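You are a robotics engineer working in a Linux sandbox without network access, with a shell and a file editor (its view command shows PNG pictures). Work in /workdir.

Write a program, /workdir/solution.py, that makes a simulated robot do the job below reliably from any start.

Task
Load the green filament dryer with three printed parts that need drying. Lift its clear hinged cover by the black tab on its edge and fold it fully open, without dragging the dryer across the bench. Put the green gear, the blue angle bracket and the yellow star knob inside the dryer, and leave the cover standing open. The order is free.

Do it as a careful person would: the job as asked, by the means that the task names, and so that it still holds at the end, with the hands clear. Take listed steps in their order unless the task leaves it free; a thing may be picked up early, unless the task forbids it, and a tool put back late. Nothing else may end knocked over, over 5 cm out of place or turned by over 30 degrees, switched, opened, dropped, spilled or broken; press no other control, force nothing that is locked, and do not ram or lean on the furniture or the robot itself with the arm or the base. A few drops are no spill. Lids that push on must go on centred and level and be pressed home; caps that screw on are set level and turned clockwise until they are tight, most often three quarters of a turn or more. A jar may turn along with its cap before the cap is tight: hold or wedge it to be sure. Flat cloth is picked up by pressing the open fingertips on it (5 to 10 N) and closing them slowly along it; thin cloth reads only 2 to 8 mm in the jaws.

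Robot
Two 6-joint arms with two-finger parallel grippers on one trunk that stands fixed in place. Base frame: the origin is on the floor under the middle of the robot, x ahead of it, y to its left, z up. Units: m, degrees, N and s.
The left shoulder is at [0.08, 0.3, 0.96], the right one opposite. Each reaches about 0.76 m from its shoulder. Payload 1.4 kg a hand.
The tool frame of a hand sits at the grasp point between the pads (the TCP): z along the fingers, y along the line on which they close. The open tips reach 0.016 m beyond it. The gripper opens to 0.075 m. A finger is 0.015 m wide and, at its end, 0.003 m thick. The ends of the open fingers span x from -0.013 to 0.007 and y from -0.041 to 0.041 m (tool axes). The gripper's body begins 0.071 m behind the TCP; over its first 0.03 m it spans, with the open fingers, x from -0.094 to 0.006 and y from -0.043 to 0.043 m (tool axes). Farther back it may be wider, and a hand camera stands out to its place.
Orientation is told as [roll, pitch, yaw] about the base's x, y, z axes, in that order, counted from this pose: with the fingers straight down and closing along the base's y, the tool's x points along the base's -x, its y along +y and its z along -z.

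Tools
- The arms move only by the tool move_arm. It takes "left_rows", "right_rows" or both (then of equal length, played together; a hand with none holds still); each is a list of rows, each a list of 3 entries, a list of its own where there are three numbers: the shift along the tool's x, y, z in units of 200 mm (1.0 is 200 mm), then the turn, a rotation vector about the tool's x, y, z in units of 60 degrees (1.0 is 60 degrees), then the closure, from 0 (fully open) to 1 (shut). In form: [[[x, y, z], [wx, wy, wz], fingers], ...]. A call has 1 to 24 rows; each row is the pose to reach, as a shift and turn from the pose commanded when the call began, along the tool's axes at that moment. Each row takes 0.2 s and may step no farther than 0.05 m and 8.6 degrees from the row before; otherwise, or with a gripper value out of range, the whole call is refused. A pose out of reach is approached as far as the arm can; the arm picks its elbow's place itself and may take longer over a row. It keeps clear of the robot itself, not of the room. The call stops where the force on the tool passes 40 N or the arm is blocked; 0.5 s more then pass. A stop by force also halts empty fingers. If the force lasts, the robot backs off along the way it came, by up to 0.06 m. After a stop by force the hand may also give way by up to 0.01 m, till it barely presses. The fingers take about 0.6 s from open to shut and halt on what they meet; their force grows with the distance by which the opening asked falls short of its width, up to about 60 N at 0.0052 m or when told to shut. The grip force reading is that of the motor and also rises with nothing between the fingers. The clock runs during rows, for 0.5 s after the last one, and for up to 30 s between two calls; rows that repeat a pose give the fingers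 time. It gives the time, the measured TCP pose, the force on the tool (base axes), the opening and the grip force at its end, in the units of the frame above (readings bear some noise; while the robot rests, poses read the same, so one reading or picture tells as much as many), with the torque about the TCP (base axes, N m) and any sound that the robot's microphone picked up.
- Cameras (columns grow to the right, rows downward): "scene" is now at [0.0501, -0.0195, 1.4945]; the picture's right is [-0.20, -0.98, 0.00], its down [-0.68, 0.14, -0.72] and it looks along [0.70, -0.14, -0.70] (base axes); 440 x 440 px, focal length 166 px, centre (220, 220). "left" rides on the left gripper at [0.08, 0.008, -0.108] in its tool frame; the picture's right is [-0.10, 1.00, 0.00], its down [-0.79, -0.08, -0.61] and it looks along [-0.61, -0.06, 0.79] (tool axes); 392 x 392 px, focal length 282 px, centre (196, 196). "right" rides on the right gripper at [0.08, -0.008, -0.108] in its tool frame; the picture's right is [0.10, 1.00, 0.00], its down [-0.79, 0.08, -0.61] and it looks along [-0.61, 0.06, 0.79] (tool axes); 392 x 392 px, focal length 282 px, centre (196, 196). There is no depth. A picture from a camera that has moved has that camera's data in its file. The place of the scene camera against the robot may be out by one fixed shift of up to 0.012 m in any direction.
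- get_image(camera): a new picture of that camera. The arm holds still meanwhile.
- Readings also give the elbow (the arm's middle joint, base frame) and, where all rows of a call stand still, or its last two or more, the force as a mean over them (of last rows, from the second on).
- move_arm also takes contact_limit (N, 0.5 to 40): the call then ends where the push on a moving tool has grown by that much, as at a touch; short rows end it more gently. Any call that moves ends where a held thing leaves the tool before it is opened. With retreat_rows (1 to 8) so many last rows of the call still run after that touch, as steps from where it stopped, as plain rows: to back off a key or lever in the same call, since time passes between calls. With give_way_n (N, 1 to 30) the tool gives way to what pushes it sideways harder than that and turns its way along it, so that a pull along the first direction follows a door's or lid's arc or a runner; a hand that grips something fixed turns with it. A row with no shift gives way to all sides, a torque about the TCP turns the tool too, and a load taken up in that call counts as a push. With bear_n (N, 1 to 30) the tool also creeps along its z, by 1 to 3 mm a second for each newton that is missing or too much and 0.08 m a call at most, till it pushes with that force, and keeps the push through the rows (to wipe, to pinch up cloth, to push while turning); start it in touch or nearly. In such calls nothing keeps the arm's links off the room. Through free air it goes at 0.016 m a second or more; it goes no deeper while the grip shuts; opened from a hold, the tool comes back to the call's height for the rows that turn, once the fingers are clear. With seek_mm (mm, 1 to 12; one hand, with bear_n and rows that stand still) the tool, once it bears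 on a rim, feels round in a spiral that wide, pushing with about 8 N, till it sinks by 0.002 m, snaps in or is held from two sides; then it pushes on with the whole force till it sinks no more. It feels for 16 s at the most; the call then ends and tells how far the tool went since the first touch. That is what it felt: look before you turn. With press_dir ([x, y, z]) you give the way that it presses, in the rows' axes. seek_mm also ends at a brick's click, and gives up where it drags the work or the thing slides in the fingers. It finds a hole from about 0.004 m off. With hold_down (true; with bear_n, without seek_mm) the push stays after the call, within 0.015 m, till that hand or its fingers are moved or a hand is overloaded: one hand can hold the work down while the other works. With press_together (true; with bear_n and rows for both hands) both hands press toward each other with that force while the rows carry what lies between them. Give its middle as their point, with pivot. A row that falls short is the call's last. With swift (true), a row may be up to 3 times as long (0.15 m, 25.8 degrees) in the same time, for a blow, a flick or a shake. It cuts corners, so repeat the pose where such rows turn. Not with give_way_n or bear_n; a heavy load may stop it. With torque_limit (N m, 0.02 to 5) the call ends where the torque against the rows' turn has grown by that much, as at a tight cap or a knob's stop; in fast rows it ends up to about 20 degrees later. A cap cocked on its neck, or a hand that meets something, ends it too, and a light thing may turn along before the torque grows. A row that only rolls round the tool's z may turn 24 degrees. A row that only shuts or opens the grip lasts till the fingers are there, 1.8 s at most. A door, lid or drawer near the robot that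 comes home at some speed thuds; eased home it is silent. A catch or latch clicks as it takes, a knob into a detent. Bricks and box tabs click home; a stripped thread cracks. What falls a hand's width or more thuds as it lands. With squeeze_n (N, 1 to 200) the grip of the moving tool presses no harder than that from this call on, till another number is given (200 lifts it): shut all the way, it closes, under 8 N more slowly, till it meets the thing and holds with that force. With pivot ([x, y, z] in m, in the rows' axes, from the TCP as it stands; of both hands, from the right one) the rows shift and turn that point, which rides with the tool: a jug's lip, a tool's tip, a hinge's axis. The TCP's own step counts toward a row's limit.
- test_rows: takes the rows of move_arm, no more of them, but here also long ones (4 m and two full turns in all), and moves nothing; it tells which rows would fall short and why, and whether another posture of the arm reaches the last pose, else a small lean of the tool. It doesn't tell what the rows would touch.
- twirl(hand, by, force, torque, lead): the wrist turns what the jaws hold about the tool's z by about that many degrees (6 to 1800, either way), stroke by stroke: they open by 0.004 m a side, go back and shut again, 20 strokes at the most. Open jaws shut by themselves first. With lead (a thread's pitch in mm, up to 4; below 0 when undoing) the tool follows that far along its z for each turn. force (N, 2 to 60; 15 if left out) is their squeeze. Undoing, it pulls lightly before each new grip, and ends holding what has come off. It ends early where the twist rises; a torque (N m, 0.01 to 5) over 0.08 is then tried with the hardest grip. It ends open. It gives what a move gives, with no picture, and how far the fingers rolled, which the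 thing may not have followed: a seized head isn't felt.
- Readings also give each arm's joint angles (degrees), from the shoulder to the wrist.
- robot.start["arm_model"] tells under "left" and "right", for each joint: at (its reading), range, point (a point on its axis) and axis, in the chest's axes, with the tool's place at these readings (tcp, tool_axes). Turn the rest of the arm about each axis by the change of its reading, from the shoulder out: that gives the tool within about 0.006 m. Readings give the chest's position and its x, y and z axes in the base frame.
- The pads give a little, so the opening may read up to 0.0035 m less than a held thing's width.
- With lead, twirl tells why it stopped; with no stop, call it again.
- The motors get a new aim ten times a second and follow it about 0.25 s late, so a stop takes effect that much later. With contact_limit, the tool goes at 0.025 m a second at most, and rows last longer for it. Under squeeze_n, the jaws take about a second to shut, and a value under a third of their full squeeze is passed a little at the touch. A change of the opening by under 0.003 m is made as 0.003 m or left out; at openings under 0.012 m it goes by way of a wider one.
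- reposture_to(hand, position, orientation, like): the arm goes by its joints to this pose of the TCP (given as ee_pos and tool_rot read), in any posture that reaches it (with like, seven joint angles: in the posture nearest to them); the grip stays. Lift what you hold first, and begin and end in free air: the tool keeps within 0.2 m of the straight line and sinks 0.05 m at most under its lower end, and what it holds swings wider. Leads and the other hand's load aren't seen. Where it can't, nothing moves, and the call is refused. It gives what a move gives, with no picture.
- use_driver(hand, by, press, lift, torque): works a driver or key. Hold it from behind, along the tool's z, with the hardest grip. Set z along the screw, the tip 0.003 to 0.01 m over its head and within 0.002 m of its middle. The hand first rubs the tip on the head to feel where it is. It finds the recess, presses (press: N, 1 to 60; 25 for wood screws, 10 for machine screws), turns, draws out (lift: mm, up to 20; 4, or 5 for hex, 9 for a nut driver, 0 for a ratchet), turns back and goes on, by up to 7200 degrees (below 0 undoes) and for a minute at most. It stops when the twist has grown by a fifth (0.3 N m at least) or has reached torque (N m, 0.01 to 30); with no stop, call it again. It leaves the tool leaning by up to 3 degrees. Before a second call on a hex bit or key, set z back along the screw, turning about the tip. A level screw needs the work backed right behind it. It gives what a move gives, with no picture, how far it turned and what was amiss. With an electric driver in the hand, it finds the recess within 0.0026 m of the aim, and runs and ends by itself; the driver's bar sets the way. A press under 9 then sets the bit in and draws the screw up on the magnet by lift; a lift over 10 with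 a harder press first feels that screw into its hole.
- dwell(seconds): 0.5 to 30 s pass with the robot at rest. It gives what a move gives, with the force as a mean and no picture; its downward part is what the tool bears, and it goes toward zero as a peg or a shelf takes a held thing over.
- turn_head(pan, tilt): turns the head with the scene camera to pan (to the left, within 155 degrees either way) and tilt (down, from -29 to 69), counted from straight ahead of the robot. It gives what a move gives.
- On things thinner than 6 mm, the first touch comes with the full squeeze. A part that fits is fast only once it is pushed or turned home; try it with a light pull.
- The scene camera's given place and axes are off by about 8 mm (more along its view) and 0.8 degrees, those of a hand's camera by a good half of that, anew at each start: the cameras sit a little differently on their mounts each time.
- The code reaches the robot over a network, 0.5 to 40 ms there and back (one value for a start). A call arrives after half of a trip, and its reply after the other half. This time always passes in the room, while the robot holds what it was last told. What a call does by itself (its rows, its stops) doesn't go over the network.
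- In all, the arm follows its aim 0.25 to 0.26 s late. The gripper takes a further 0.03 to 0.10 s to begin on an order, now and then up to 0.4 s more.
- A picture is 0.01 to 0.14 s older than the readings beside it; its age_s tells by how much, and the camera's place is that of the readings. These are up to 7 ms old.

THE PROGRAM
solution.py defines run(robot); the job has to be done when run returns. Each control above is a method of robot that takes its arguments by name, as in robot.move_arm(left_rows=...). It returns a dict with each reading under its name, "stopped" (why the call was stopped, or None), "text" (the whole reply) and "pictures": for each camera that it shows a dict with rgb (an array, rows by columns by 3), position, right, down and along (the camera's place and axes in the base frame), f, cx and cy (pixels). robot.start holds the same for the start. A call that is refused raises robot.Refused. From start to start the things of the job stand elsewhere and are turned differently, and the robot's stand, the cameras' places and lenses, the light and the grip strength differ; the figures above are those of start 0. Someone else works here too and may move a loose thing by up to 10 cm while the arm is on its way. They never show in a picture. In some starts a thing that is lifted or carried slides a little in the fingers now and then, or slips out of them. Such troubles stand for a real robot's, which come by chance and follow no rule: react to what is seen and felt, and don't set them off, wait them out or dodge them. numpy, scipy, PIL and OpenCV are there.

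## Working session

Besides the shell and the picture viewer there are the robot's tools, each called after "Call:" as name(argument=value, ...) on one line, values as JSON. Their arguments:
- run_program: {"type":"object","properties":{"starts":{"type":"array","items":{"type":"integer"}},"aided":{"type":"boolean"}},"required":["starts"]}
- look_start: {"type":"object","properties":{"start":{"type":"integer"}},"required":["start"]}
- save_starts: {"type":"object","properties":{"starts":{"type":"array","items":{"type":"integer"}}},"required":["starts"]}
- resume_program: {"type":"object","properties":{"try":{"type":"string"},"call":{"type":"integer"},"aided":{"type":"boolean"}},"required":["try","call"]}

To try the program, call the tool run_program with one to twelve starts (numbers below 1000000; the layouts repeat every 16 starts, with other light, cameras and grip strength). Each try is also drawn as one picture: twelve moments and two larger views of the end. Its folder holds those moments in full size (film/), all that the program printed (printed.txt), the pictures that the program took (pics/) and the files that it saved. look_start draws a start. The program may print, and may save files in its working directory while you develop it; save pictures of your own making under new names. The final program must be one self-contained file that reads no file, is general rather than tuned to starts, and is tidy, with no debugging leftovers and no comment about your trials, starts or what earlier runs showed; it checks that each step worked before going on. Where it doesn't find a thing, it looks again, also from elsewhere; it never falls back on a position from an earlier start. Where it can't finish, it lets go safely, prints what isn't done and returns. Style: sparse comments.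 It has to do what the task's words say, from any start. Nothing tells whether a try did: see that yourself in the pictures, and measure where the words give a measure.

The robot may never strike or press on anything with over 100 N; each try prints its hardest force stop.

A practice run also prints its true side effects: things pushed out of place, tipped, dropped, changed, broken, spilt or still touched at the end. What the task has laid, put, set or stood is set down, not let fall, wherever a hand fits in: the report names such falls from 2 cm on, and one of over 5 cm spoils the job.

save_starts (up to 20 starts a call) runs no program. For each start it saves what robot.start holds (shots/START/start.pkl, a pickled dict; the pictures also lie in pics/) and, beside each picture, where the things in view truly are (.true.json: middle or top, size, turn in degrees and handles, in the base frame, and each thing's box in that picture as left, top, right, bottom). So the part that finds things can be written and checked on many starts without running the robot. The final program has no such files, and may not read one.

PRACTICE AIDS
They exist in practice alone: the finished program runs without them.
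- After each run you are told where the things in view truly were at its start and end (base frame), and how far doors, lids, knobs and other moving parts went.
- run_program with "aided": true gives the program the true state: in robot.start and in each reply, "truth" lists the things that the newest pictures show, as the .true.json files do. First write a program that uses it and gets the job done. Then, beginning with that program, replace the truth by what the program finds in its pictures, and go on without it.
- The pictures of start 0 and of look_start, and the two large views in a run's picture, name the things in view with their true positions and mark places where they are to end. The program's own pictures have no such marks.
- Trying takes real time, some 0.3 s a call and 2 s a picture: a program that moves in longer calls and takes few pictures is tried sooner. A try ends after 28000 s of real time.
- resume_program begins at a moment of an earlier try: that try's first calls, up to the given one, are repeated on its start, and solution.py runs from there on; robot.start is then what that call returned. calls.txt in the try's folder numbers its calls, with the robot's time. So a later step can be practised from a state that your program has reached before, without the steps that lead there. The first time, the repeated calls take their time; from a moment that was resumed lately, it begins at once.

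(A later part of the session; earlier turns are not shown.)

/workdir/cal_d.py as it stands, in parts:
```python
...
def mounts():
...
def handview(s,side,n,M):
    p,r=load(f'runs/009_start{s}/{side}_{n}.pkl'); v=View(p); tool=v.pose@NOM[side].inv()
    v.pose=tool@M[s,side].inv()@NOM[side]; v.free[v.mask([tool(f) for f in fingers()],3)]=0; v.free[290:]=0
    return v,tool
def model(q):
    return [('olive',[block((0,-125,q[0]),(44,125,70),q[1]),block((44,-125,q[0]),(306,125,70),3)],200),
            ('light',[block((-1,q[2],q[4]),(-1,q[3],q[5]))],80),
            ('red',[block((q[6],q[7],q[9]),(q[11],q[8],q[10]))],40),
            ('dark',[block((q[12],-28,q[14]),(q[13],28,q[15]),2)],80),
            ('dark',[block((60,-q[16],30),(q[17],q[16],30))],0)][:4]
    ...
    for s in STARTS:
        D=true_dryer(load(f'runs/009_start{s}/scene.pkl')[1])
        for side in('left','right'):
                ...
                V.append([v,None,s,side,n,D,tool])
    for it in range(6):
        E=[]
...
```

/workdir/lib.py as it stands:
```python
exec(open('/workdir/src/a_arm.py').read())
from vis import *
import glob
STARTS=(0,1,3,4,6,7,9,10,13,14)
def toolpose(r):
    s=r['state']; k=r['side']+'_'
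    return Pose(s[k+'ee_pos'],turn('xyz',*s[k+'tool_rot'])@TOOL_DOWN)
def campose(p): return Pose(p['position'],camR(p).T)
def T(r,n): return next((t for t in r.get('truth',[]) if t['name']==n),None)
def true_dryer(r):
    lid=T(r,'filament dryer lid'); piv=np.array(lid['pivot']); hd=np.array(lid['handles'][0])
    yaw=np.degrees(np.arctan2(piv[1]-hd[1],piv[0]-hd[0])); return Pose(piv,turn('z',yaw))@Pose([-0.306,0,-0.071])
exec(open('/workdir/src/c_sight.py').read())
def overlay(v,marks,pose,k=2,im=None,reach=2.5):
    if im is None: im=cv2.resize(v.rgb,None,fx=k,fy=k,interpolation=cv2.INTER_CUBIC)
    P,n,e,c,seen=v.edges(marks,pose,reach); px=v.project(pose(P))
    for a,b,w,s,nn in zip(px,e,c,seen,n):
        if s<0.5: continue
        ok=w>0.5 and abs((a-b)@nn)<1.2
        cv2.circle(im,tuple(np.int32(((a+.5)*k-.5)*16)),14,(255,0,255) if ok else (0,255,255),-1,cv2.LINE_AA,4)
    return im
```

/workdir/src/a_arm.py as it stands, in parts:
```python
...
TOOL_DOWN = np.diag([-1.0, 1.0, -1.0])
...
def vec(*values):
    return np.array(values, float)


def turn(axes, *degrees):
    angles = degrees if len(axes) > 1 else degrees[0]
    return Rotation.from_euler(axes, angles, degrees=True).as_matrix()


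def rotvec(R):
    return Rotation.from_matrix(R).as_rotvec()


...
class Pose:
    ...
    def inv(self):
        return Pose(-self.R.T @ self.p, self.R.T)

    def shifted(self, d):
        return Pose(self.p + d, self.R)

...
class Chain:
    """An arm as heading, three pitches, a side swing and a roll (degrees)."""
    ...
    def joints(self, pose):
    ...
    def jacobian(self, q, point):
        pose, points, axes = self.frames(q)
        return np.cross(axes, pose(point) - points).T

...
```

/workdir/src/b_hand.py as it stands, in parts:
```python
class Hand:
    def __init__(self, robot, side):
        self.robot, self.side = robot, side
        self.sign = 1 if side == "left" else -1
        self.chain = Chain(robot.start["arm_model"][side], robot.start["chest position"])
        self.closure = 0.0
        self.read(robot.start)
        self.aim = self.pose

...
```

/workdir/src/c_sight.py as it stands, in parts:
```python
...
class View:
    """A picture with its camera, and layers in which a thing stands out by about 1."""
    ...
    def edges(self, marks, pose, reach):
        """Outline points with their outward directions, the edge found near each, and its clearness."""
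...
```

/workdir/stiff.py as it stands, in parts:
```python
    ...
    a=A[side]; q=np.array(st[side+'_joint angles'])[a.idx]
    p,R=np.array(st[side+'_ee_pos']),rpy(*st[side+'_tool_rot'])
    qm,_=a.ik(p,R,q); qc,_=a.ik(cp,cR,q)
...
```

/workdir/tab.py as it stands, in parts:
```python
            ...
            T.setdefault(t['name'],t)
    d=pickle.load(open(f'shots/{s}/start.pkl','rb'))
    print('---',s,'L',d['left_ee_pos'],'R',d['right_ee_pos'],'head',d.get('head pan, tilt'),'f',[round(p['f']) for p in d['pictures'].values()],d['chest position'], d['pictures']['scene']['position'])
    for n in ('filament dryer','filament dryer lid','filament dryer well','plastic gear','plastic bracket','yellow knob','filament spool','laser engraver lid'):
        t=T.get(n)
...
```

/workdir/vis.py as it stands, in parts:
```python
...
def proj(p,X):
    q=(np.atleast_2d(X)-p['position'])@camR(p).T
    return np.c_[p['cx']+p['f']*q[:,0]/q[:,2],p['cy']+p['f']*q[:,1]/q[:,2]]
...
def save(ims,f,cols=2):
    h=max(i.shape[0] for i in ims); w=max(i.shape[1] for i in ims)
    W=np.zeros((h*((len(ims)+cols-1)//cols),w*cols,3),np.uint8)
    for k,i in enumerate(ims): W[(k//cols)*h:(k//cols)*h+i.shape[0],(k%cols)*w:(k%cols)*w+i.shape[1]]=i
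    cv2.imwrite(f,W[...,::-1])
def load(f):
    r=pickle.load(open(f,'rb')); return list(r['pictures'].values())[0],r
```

View /workdir/pics/m.png

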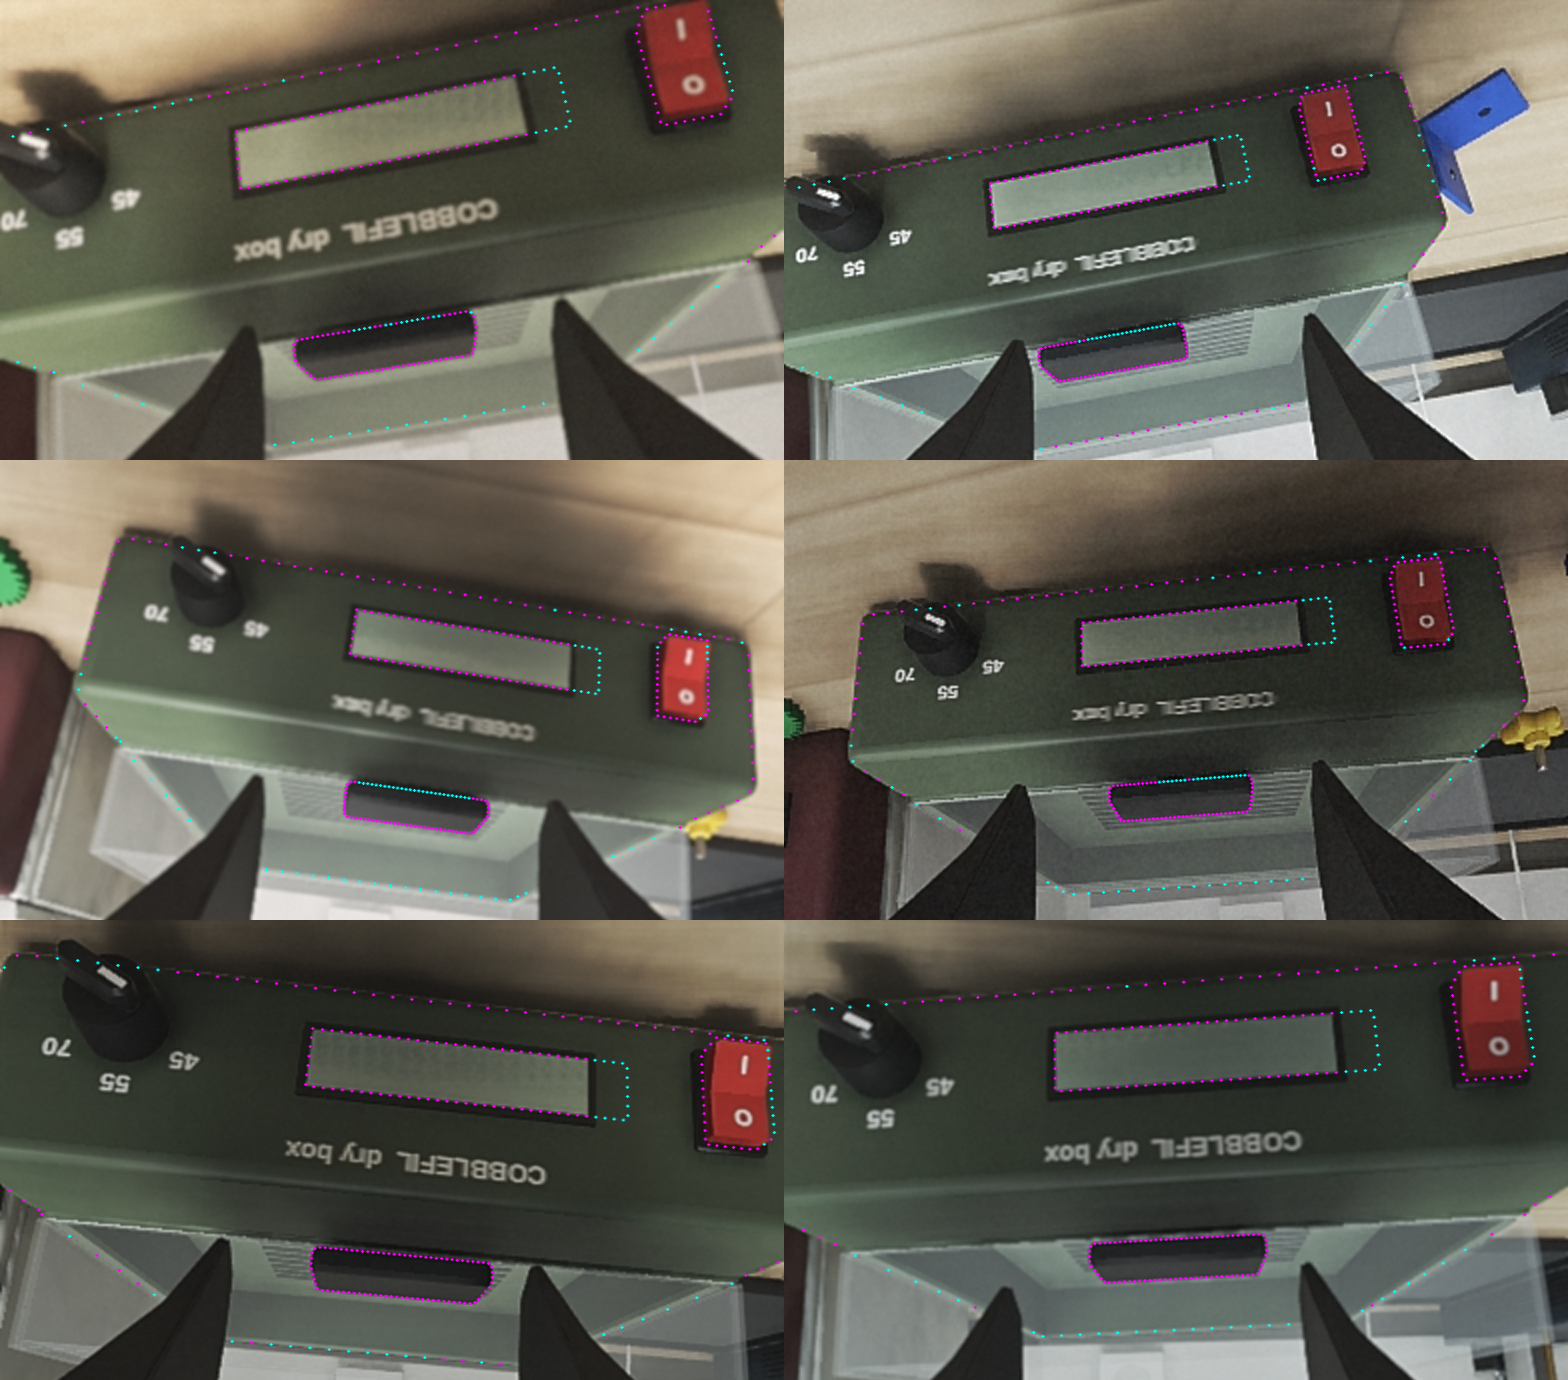

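```bash
cd /workdir && sed -i 's/^q=np.array.*/q=np.array([2.8,5.5,-32.7,49,20.4,39.2,-9.1,83.3,98.5,15.0,44.7,-1.8,19.4,44.8,78.9,87.1,70,250.])/; s/for it in range(6)/for it in range(3,7)/; s/^    for w in V:\r//' cal_d.py && python3 cal_d.py | head -4 && cat > cal_k.py <<'E'
from cal_d import *
M=mounts(); data=[]
for s in STARTS:
    D=true_dryer(load(f'runs/009_start{s}/scene.pkl')[1]); st=pickle.load(open(f'shots/{s}/start.pkl','rb')); log=pickle.load(open(f'runs/009_start{s}/log.pkl','rb'))
    for side in('left','right'):
        ch=Chain(st['arm_model'][side],st['chest position'])
        for n in('d0','d1','d2','d3','d4','bracket','gear'):
            try: v,tool=handview(s,side,n,M)
            except FileNotFoundError: continue
            pose,sc=v.fit(model(q),D,0.01,2.5,2.5)
            seen=[v.edges([m],pose,3)[4].mean().round(1) for m in model(q)]
            data.append((s,side,n,ch.joints(tool),tool,D@pose.inv()@tool,sc,seen))
pickle.dump([(s,side,n,qq,(t.p,t.R),(u.p,u.R),sc,seen) for s,side,n,qq,t,u,sc,seen in data],open('kin_data.pkl','wb'))
for s,side,n,qq,t,u,sc,seen in data:
    st=pickle.load(open(f'shots/{s}/start.pkl','rb')); ch=Chain(st['arm_model'][side],st['chest position'])
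    if s in(0,3,6,10) and sc>0.5: print(s,side,n,qq.round(0),'dq',(ch.joints(u)-qq).round(1),round(sc,2),*seen)
E
python3 cal_k.py
```

```text
[2.8, 5.5, -32.7, 49.0, 20.4, 39.2, -9.1, 83.4, 98.6, 15.0, 44.7, -1.8, 19.5, 44.9, 78.8, 87.0, 70.0, 250.0] 0.18824593802678674 0.821937
[2.7, 5.5, -32.7, 49.0, 20.4, 39.2, -9.1, 83.4, 98.6, 15.0, 44.7, -1.8, 19.5, 45.0, 78.8, 86.9, 70.0, 250.0] 0.19028983616166073 0.82341874
[2.7, 5.5, -32.6, 49.0, 20.4, 39.2, -9.1, 83.4, 98.6, 15.0, 44.7, -1.8, 19.6, 45.0, 78.8, 86.9, 70.0, 250.0] 0.19001746853201062 0.82385707
[2.7, 5.6, -32.6, 49.0, 20.3, 39.1, -9.1, 83.4, 98.6, 15.0, 44.7, -1.8, 19.6, 45.0, 78.7, 86.9, 70.0, 250.0] 0.19025008717345882 0.8239835
0 left d0 [-50.  24.  48.  91.  18.  47.] dq [-0.6  0.7 -1.7  2.4  1.4 -2.5] 0.72 0.8 1.0 1.0 1.0
0 left d1 [-54.  16.  78.  60.  31.  47.] dq [-1.   0.5 -0.   1.3  2.5 -2.1] 0.72 0.9 1.0 1.0 1.0
0 left d2 [-50.  20.  78.  55.  30.  42.] dq [-1.1 -0.2  0.7  0.5  2.3 -2.7] 0.78 0.6 1.0 0.9 1.0
0 left d3 [-37.  -4. 108.  34.  15.  16.] dq [-0.3  0.1 -0.4  2.   1.  -2.8] 0.65 0.6 1.0 1.0 0.6
0 right d0 [ 51.  24.  48.  92. -19. -48.] dq [ 0.4  0.5 -1.2  1.9 -0.6  3.3] 0.75 0.8 1.0 1.0 1.0
0 right d1 [ 54.  15.  79.  60. -31. -47.] dq [ 0.5  0.4 -0.3  1.2 -0.9  3.1] 0.74 0.9 1.0 1.0 1.0
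0 right d2 [ 50.  19.  78.  54. -30. -42.] dq [ 0.7  0.3 -0.2  1.1 -1.   3.3] 0.85 0.5 1.0 1.0 1.0
0 right d3 [ 36.  -4. 108.  34. -16. -16.] dq [ 0.1 -0.4  0.8  0.1 -0.1  4. ] 0.68 0.6 1.0 0.0 0.5
3 left d1 [-58.  24.  66.  66.  32.  51.] dq [ 0.8  1.5 -1.1  3.4  2.4 -1.6] 0.77 0.7 1.0 1.0 1.0
3 left d2 [-54.  29.  64.  61.  31.  47.] dq [ 0.5  2.5 -2.8  4.6  2.5 -1. ] 0.86 0.6 1.0 1.0 0.8
3 left d3 [-43.   3. 101.  36.  20.  21.] dq [ 1.3  2.3 -1.6  3.6  1.1 -1.7] 0.75 0.6 0.8 1.0 0.6
3 right d0 [ 45.  14.  61.  86. -17. -42.] dq [ 0.6  0.3 -0.6  2.3 -1.9  1.4] 0.79 0.8 1.0 1.0 1.0
3 right d1 [ 49.   6.  90.  56. -29. -42.] dq [ 0.7 -0.1  0.7  1.2 -2.2  1.8] 0.87 0.9 1.0 1.0 1.0
3 right d2 [ 44.  11.  89.  49. -27. -37.] dq [ 1.  -0.   0.6  1.1 -2.5  1.6] 0.84 0.7 1.0 1.0 1.0
3 right d3 [ 28. -11. 114.  33.  -9.  -9.] dq [ 0.3  0.3 -0.1  1.8 -1.2  2.1] 0.83 0.6 1.0 0.0 0.6
6 left d0 [-52.  24.  47.  93.  19.  51.] dq [-0.6 -1.   1.4  0.3  1.3  0.4] 0.81 0.8 1.0 1.0 1.0
6 left d1 [-57.  16.  78.  63.  33.  52.] dq [-0.8 -0.8  1.6  0.   1.7  0.4] 0.86 0.9 1.0 1.0 1.0
6 left d2 [-52.  19.  78.  56.  31.  46.] dq [-0.8 -1.   2.1 -0.8  1.7  0.1] 0.84 0.6 1.0 1.0 1.0
6 left d3 [-40.  -6. 110.  35.  19.  20.] dq [-0.5 -1.5  1.6 -0.   1.1 -0.2] 0.77 0.7 1.0 1.0 0.7
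6 right d0 [ 51.  20.  53.  89. -18. -46.] dq [-1.9  1.5 -2.   4.7  1.8  5.8] 0.83 0.8 1.0 1.0 1.0
6 right d1 [ 55.  12.  83.  59. -30. -46.] dq [-1.9  1.  -0.4  3.2  2.   6.1] 0.81 0.9 1.0 1.0 1.0
6 right d2 [ 50.  16.  83.  53. -29. -41.] dq [-1.6  1.4 -1.1  3.6  2.1  6. ] 0.92 0.7 1.0 0.6 0.9
6 right d3 [ 37.  -7. 111.  33. -14. -14.] dq [-2.2  2.1 -1.1  3.4  2.9  6. ] 0.83 0.6 1.0 0.0 0.3
10 left d0 [-50.  23.  49.  91.  19.  47.] dq [-2.3 -0.8  0.6 -0.8  2.2  1.9] 0.82 0.9 1.0 1.0 1.0
10 left d1 [-54.  15.  79.  60.  31.  47.] dq [-2.4 -0.7  0.8 -0.6  2.5  2. ] 0.78 0.9 1.0 1.0 1.0
10 left d2 [-50.  19.  78.  55.  29.  42.] dq [-2.2 -1.2  1.4 -1.2  2.3  1.4] 0.85 0.7 1.0 1.0 1.0
10 left d3 [-37.  -5. 108.  33.  15.  16.] dq [-2.3 -2.6  1.8 -0.8  2.8  0.9] 0.72 0.7 1.0 1.0 0.9
10 left bracket [-35.  22.  58.  92.   5.  34.] dq [-1.6 -1.8  1.6 -1.8  1.6  1.3] 0.74 0.7 1.0 1.0 0.6
10 right d0 [ 50.  24.  48.  91. -18. -47.] dq [ 2.5 -2.7  2.6 -2.4 -1.5 -1.9] 0.83 0.9 1.0 1.0 1.0
10 right d1 [ 54.  15.  79.  59. -31. -47.] dq [ 2.7 -2.3  2.4 -1.9 -2.1 -2.1] 0.84 0.8 1.0 1.0 1.0
10 right d2 [ 50.  19.  78.  54. -30. -42.] dq [ 2.5 -2.7  3.  -2.5 -1.8 -1.4] 0.88 0.7 1.0 1.0 1.0
10 right d3 [ 36.  -4. 108.  34. -15. -15.] dq [ 2.4 -4.1  2.5 -1.1 -2.4 -1. ] 0.71 0.7 1.0 0.0 1.0
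```

```bash
cd /workdir && cat > cal_k2.py <<'E'
from lib import *
from scipy.optimize import least_squares
data=[d for d in pickle.load(open('kin_data.pkl','rb')) if d[6]>0.6]
CH={}
for s in STARTS:
    st=pickle.load(open(f'shots/{s}/start.pkl','rb'))
    for side in('left','right'): CH[s,side]=Chain(st['arm_model'][side],st['chest position'])
keys=list(CH); SIG=np.array([1.5,1.5,1.5,2,2,2.5])
pre=[]
for s,side,n,q,t,u,sc,seen in data:
    ch=CH[s,side]; J=ch.jacobian(q,vec(-0.03,0,-0.12)); pre.append(-J[2])
def res(x,use,show=False):
    g=x[:9]*use; out=[]
    for (s,side,n,q,t,u,sc,seen),lev in zip(data,pre):
        k=keys.index((s,side)); dq=x[9+6*k:15+6*k]+g[:6]*lev
        P=CH[s,side].pose(q+dq); U=Pose(*u).shifted(g[6:9]/1000)
        out.append(np.r_[(P.p-U.p)*1000,np.degrees(rotvec(P.R@U.R.T))])
    out=np.array(out)
    if show: return out
    return np.r_[(out/[1.5,1.5,1.5,.4,.4,.4]).ravel(),(x[9:].reshape(-1,6)/SIG).ravel(),x[:9]/20]
for use in (np.zeros(9),np.r_[np.zeros(6),1,1,1],np.r_[np.ones(6),0,0,0],np.ones(9)):
    sol=least_squares(res,np.zeros(9+6*len(keys)),args=(use,),max_nfev=5)
    o=res(sol.x,use,True); dq=sol.x[9:].reshape(-1,6)
    print('cost',round(sol.cost),'g',(sol.x[:9]*use).round(1),'\n rms',o.std(0).round(2),'max',np.abs(o).max(0).round(1),'\n dq mean',dq.mean(0).round(1),'sd',dq.std(0).round(1))
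for n in('d0','d1','d2','d3','d4','bracket','gear'):
    i=[k for k,d in enumerate(data) if d[2]==n]
    if i: print(n,len(i),o[i].mean(0).round(1),o[i].std(0).round(1))
E
time python3 cal_k2.py
```

```text
cost 249 g [0. 0. 0. 0. 0. 0. 0. 0. 0.] 
 rms [1.45 1.57 1.74 0.28 0.41 0.31] max [4.7 4.9 4.6 0.8 1.2 0.8] 
 dq mean [ 0.  -0.6  0.6  0.7  0.1  0.7] sd [1.  0.8 0.4 0.9 1.2 1.9]
cost 212 g [ 0.   0.   0.   0.   0.   0.   3.2  0.4 -0.8] 
 rms [1.39 1.41 1.67 0.26 0.4  0.29] max [4.  4.3 4.2 0.8 1.2 0.9] 
 dq mean [ 0.1 -0.2  0.4  0.4  0.1  0.7] sd [0.9 0.8 0.4 1.  1.2 1.9]
cost 239 g [ 0.  -0.7  1.8  0.6 -0.1 -0.   0.  -0.  -0. ] 
 rms [1.38 1.5  1.86 0.28 0.4  0.3 ] max [4.3 4.9 5.4 0.9 1.2 0.8] 
 dq mean [ 0.  -0.4  0.3  0.5  0.1  0.7] sd [1.  0.8 0.4 1.  1.2 1.9]
cost 208 g [ 0.  -0.1  1.4  0.4 -0.1 -0.   2.9  0.4 -1.1] 
 rms [1.36 1.38 1.68 0.26 0.4  0.28] max [4.1 4.2 4.4 0.8 1.2 0.9] 
 dq mean [ 0.1 -0.2  0.2  0.3  0.1  0.7] sd [0.9 0.8 0.4 1.  1.2 1.9]
d0 16 [ 0.3  0.3 -1.   0.  -0.  -0. ] [0.9 1.2 1.5 0.2 0.3 0.2]
d1 19 [ 0.   0.2  1.1 -0.1  0.2 -0.1] [1.  0.7 1.2 0.3 0.2 0.3]
d2 19 [ 0.4  0.1  0.7  0.   0.2 -0. ] [1.  1.2 1.2 0.3 0.3 0.3]
d3 20 [ 0.1 -0.3 -0.9 -0.   0.  -0.2] [2.  1.9 1.6 0.2 0.6 0.3]
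bracket 2 [-2.1 -1.7 -1.7  0.6  0.5 -0.4] [0.8 1.4 1.2 0.  0.  0. ]
real	0m42.001s
user	0m43.700s
sys	0m0.132s
```

```bash
cd /workdir
cat > m1.py <<'E'
from lib import *
for s in range(16):
    t=json.load(open(glob.glob(f'shots/{s}/pics/*scene*.true.json')[0])); t=t if isinstance(t,list) else t.get('things',t)
    o={}
    for x in t:
        if any(k in x['name'] for k in('engraver','spool','blank','tray','print')): o.setdefault(x['name'][-9:],[]).append([round(c,3) for c in x.get('pivot',x.get('centre',x.get('top')))][:2])
    print(s,{k:(max(v,key=lambda a:a[1])) for k,v in o.items() if 'key' not in k or 'start' in k})
print([x for x in t if 'engraver' in x['name']])
ims=[]
for s in (0,7):
    p,r=load(f'runs/009_start{s}/scene.pkl'); v=View(p)
    c=proj(p,[[0.52,0.0,0.88]])[0]; h=int(min(p['f']*0.8,215)); x0,y0=int(max(0,c[0]-h)),int(max(0,c[1]-h*0.6))
    for n in (None,'olive','red','yellow'):
        a=v.rgb if n is None else np.repeat(np.clip(v.layers[n]*128+64,0,255).astype(np.uint8)[...,None],3,2)
        im=a[y0:int(c[1]+h*.6),x0:int(c[0]+h)]; k=700/im.shape[1]
        ims.append(cv2.resize(im,None,fx=k,fy=k,interpolation=cv2.INTER_CUBIC)[:430])
save(ims,'pics/m.png',2)
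E
python3 m1.py
```

```text
0 {'ood blank': [0.404, -0.31], 'ent spool': [0.469, 0.405], 'raver lid': [0.89, -0.41]}
1 {'ood blank': [0.404, -0.26], 'ent spool': [0.469, 0.455], 'er switch': [0.48, -0.18], 'start key': [0.481, -0.42], 'raver lid': [0.89, -0.36], 'inter bed': [0.679, 0.63]}
2 {'ood blank': [0.404, -0.31], 'ent spool': [0.469, 0.405], 'raver lid': [0.89, -0.41]}
3 {'ood blank': [0.404, -0.36], 'ent spool': [0.469, 0.355], 'inter bed': [0.679, 0.53], 'raver lid': [0.89, -0.46]}
4 {'ood blank': [0.354, -0.36], 'er switch': [0.43, -0.28], 'ent spool': [0.419, 0.355], 'inter bed': [0.629, 0.53], 'raver lid': [0.84, -0.46]}
5 {'ood blank': [0.404, -0.31], 'ent spool': [0.469, 0.405], 'raver lid': [0.89, -0.41]}
6 {'ood blank': [0.454, -0.31], 'start key': [0.531, -0.47], 'ent spool': [0.519, 0.405], 'raver lid': [0.94, -0.41]}
7 {'ood blank': [0.404, -0.31], 'er switch': [0.48, -0.23], 'ent spool': [0.469, 0.405], 'raver lid': [0.89, -0.41]}
8 {'ood blank': [0.404, -0.31], 'ent spool': [0.469, 0.405], 'raver lid': [0.89, -0.41]}
9 {'ood blank': [0.404, -0.26], 'ent spool': [0.469, 0.455], 'raver lid': [0.89, -0.36], 'inter bed': [0.679, 0.63]}
10 {'ood blank': [0.404, -0.31], 'er switch': [0.48, -0.23], 'ent spool': [0.469, 0.405], 'raver lid': [0.89, -0.41]}
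11 {'ood blank': [0.404, -0.36], 'er switch': [0.48, -0.28], 'ent spool': [0.469, 0.355], 'inter bed': [0.679, 0.53], 'raver lid': [0.89, -0.46]}
12 {'ood blank': [0.404, -0.31], 'er switch': [0.48, -0.23], 'ent spool': [0.469, 0.405], 'raver lid': [0.89, -0.41]}
13 {'ood blank': [0.404, -0.26], 'ent spool': [0.469, 0.455], 'er switch': [0.48, -0.18], 'raver lid': [0.89, -0.36], 'inter bed': [0.679, 0.63]}
14 {'ood blank': [0.454, -0.16], 'start key': [0.531, -0.32], 'er switch': [0.53, -0.08], 'ent spool': [0.519, 0.555], 'raver lid': [0.94, -0.26]}
15 {'ood blank': [0.404, -0.31], 'ent spool': [0.469, 0.405], 'raver lid': [0.89, -0.41]}
[{'name': 'laser engraver lid', 'centre': [0.707, -0.41, 0.987], 'handles': [[0.544, -0.41, 1.023]], 'moves': 'turns', 'axis': [0.0, 1.0, 0.0], 'pivot': [0.89, -0.41, 0.981], 'now': 0.0, 'shut_open': [0.0, 88.0], 'box': [234, 170, 344, 220]}]
```

View /workdir/pics/m.png

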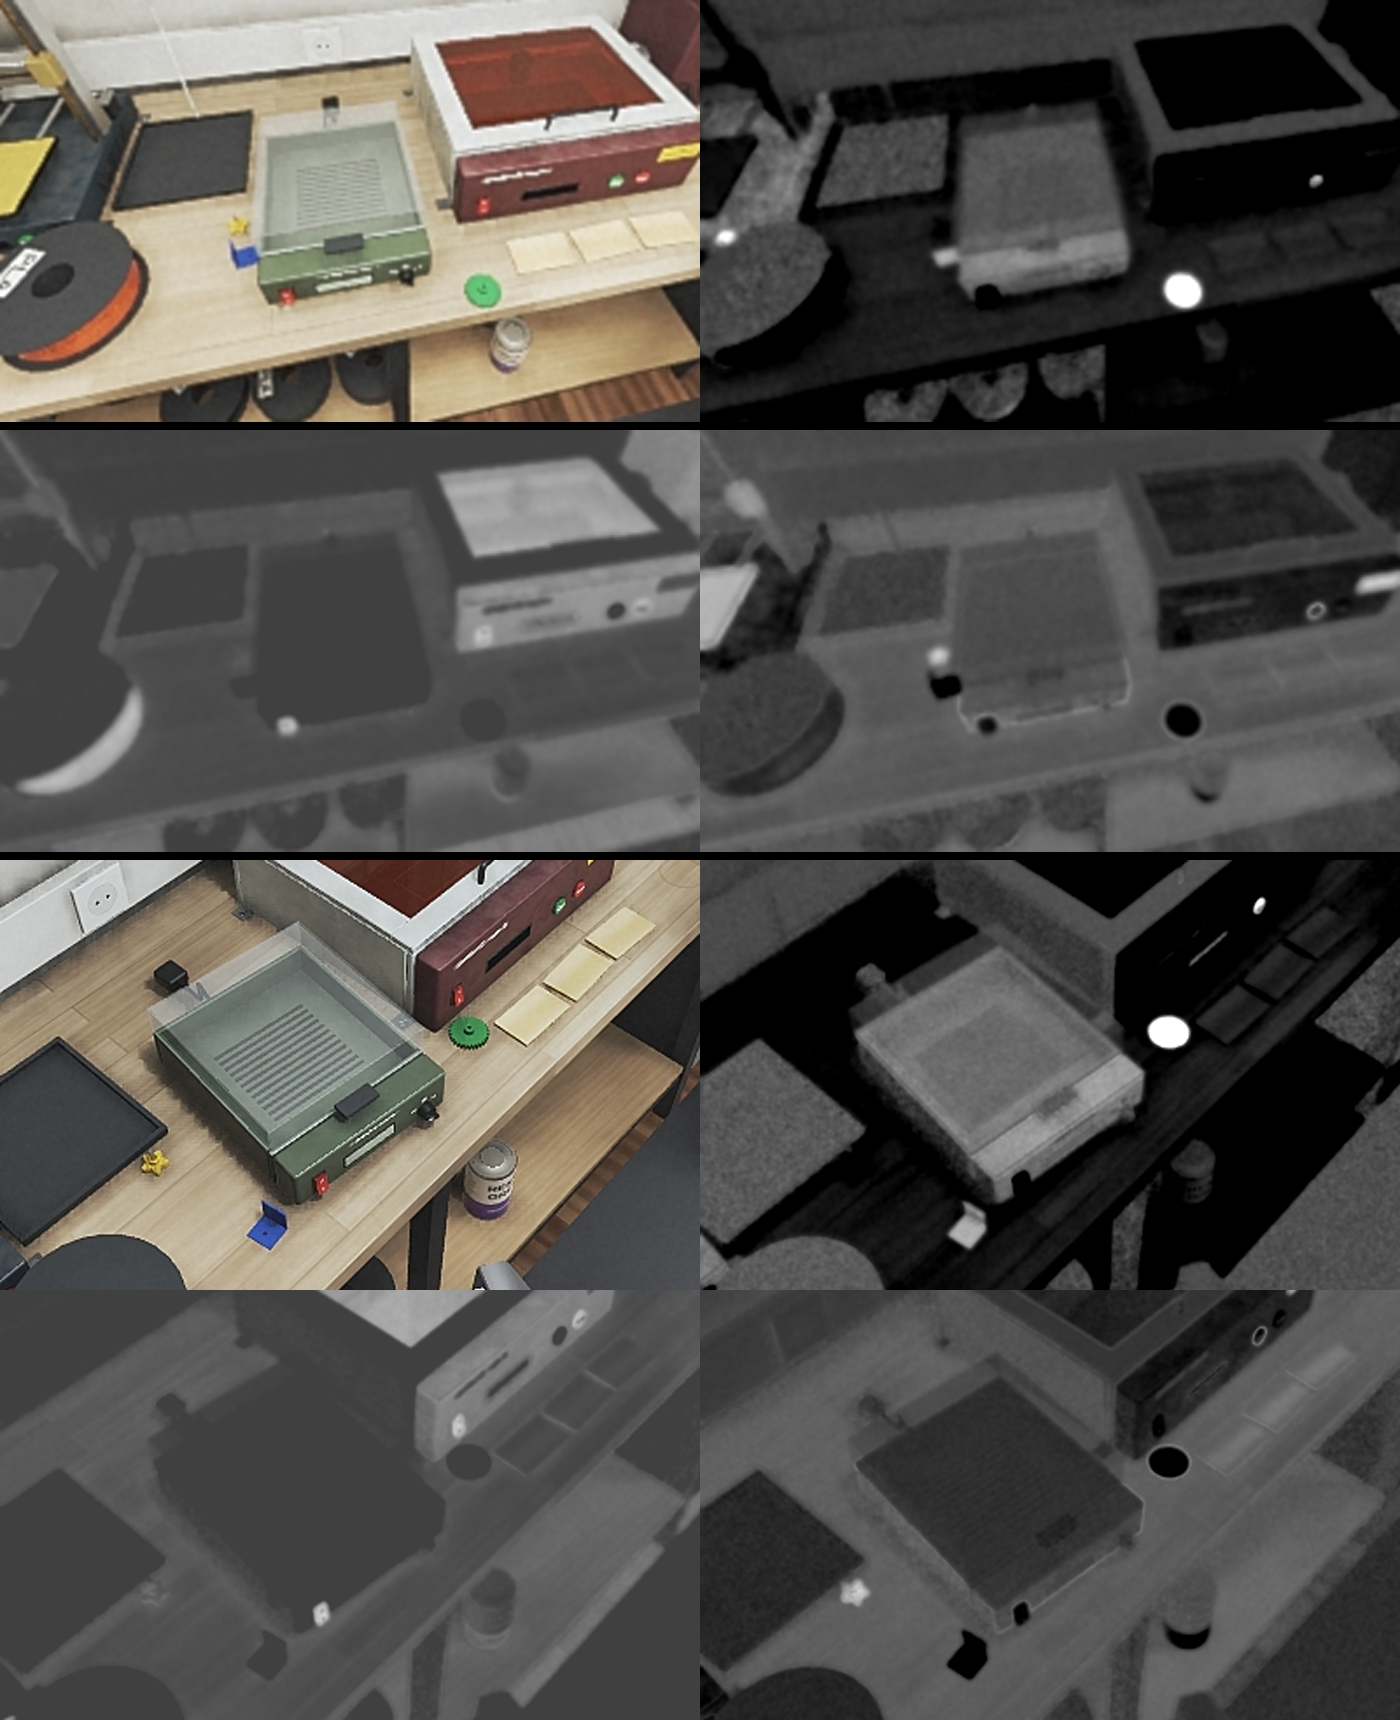

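```bash
cd /workdir && cat > m1.py <<'E'
from lib import *
rows=[]
for s in STARTS:
    st=pickle.load(open(f'shots/{s}/start.pkl','rb')); log=pickle.load(open(f'runs/009_start{s}/log.pkl','rb'))
    for side in('left','right'):
        ch=Chain(st['arm_model'][side],st['chest position']); prev=None
        for sd,p,R,r in log:
            if sd!=side: continue
            qa=ch.joints(Pose(p,R)); qm=ch.joints(Pose(r[side+'_ee_pos'],turn('xyz',*r[side+'_tool_rot'])@TOOL_DOWN))
            if prev is not None and qa is not None and not r['stopped']: rows.append((s,side=='left',*(qa-prev),*(qm-qa),*(-ch.jacobian(qa,vec(-0.03,0,-0.12))[2])))
            prev=qa
A=np.array(rows); print(A.shape)
for j in range(6):
    d,e,lev=A[:,2+j],A[:,8+j],A[:,14+j]; k=np.abs(d)>2
    X=np.c_[np.sign(d),lev,np.ones(len(d))][k]; c=np.linalg.lstsq(X,e[k],rcond=None)[0]
    print(j,'fric,grav,const',c.round(2),'raw sd',e[k].std().round(2),'res',(e[k]-X@c).std().round(2), 'per start fric',[round(float(np.mean((e*np.sign(d))[k&(A[:,0]==s)&(A[:,1]==1)])),2) for s in STARTS])
import matplotlib; matplotlib.use('Agg'); import matplotlib.pyplot as plt
f,ax=plt.subplots(2,3,figsize=(13,6))
for j,a in enumerate(ax.ravel()): a.scatter(A[:,2+j],A[:,8+j],c=A[:,0],s=6); a.set_title(f'j{j}')
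plt.savefig('pics/m.png',dpi=80)
E
python3 m1.py
```

```text
(222, 20)
0 fric,grav,const [-0.16  0.   -0.02] raw sd 0.34 res 0.3 per start fric [-0.15, -0.23, -0.17, -0.32, -0.1, -0.04, -0.11, -0.14, -0.2, -0.07]
1 fric,grav,const [-0.52  1.04 -0.34] raw sd 0.59 res 0.36 per start fric [-0.47, -0.49, -0.59, -0.42, -0.48, -0.46, -0.58, -0.53, -0.25, -0.57]
2 fric,grav,const [-0.48 -1.48  0.46] raw sd 0.72 res 0.52 per start fric [-0.53, -0.57, -0.51, -0.21, -0.41, -0.57, -0.57, -0.6, -0.34, -0.61]
3 fric,grav,const [-0.41 -0.51  0.07] raw sd 0.55 res 0.38 per start fric [-0.51, -0.31, -0.61, -0.5, -0.42, -0.38, -0.37, -0.44, -0.28, -0.25]
4 fric,grav,const [-0.32  7.38  0.01] raw sd 0.43 res 0.26 per start fric [-0.31, -0.34, -0.33, -0.38, -0.27, -0.31, -0.21, -0.44, -0.34, -0.29]
5 fric,grav,const [-0.25  0.    0.01] raw sd 0.37 res 0.27 per start fric [-0.26, -0.25, -0.29, -0.36, -0.2, -0.17, -0.17, -0.31, -0.33, -0.17]Traceback (most recent call last):
  File "/workdir/m1.py", line 17, in <module>
    import matplotlib; matplotlib.use('Agg'); import matplotlib.pyplot as plt
    ^^^^^^^^^^^^^^^^^
ModuleNotFoundError: No module named 'matplotlib'
```

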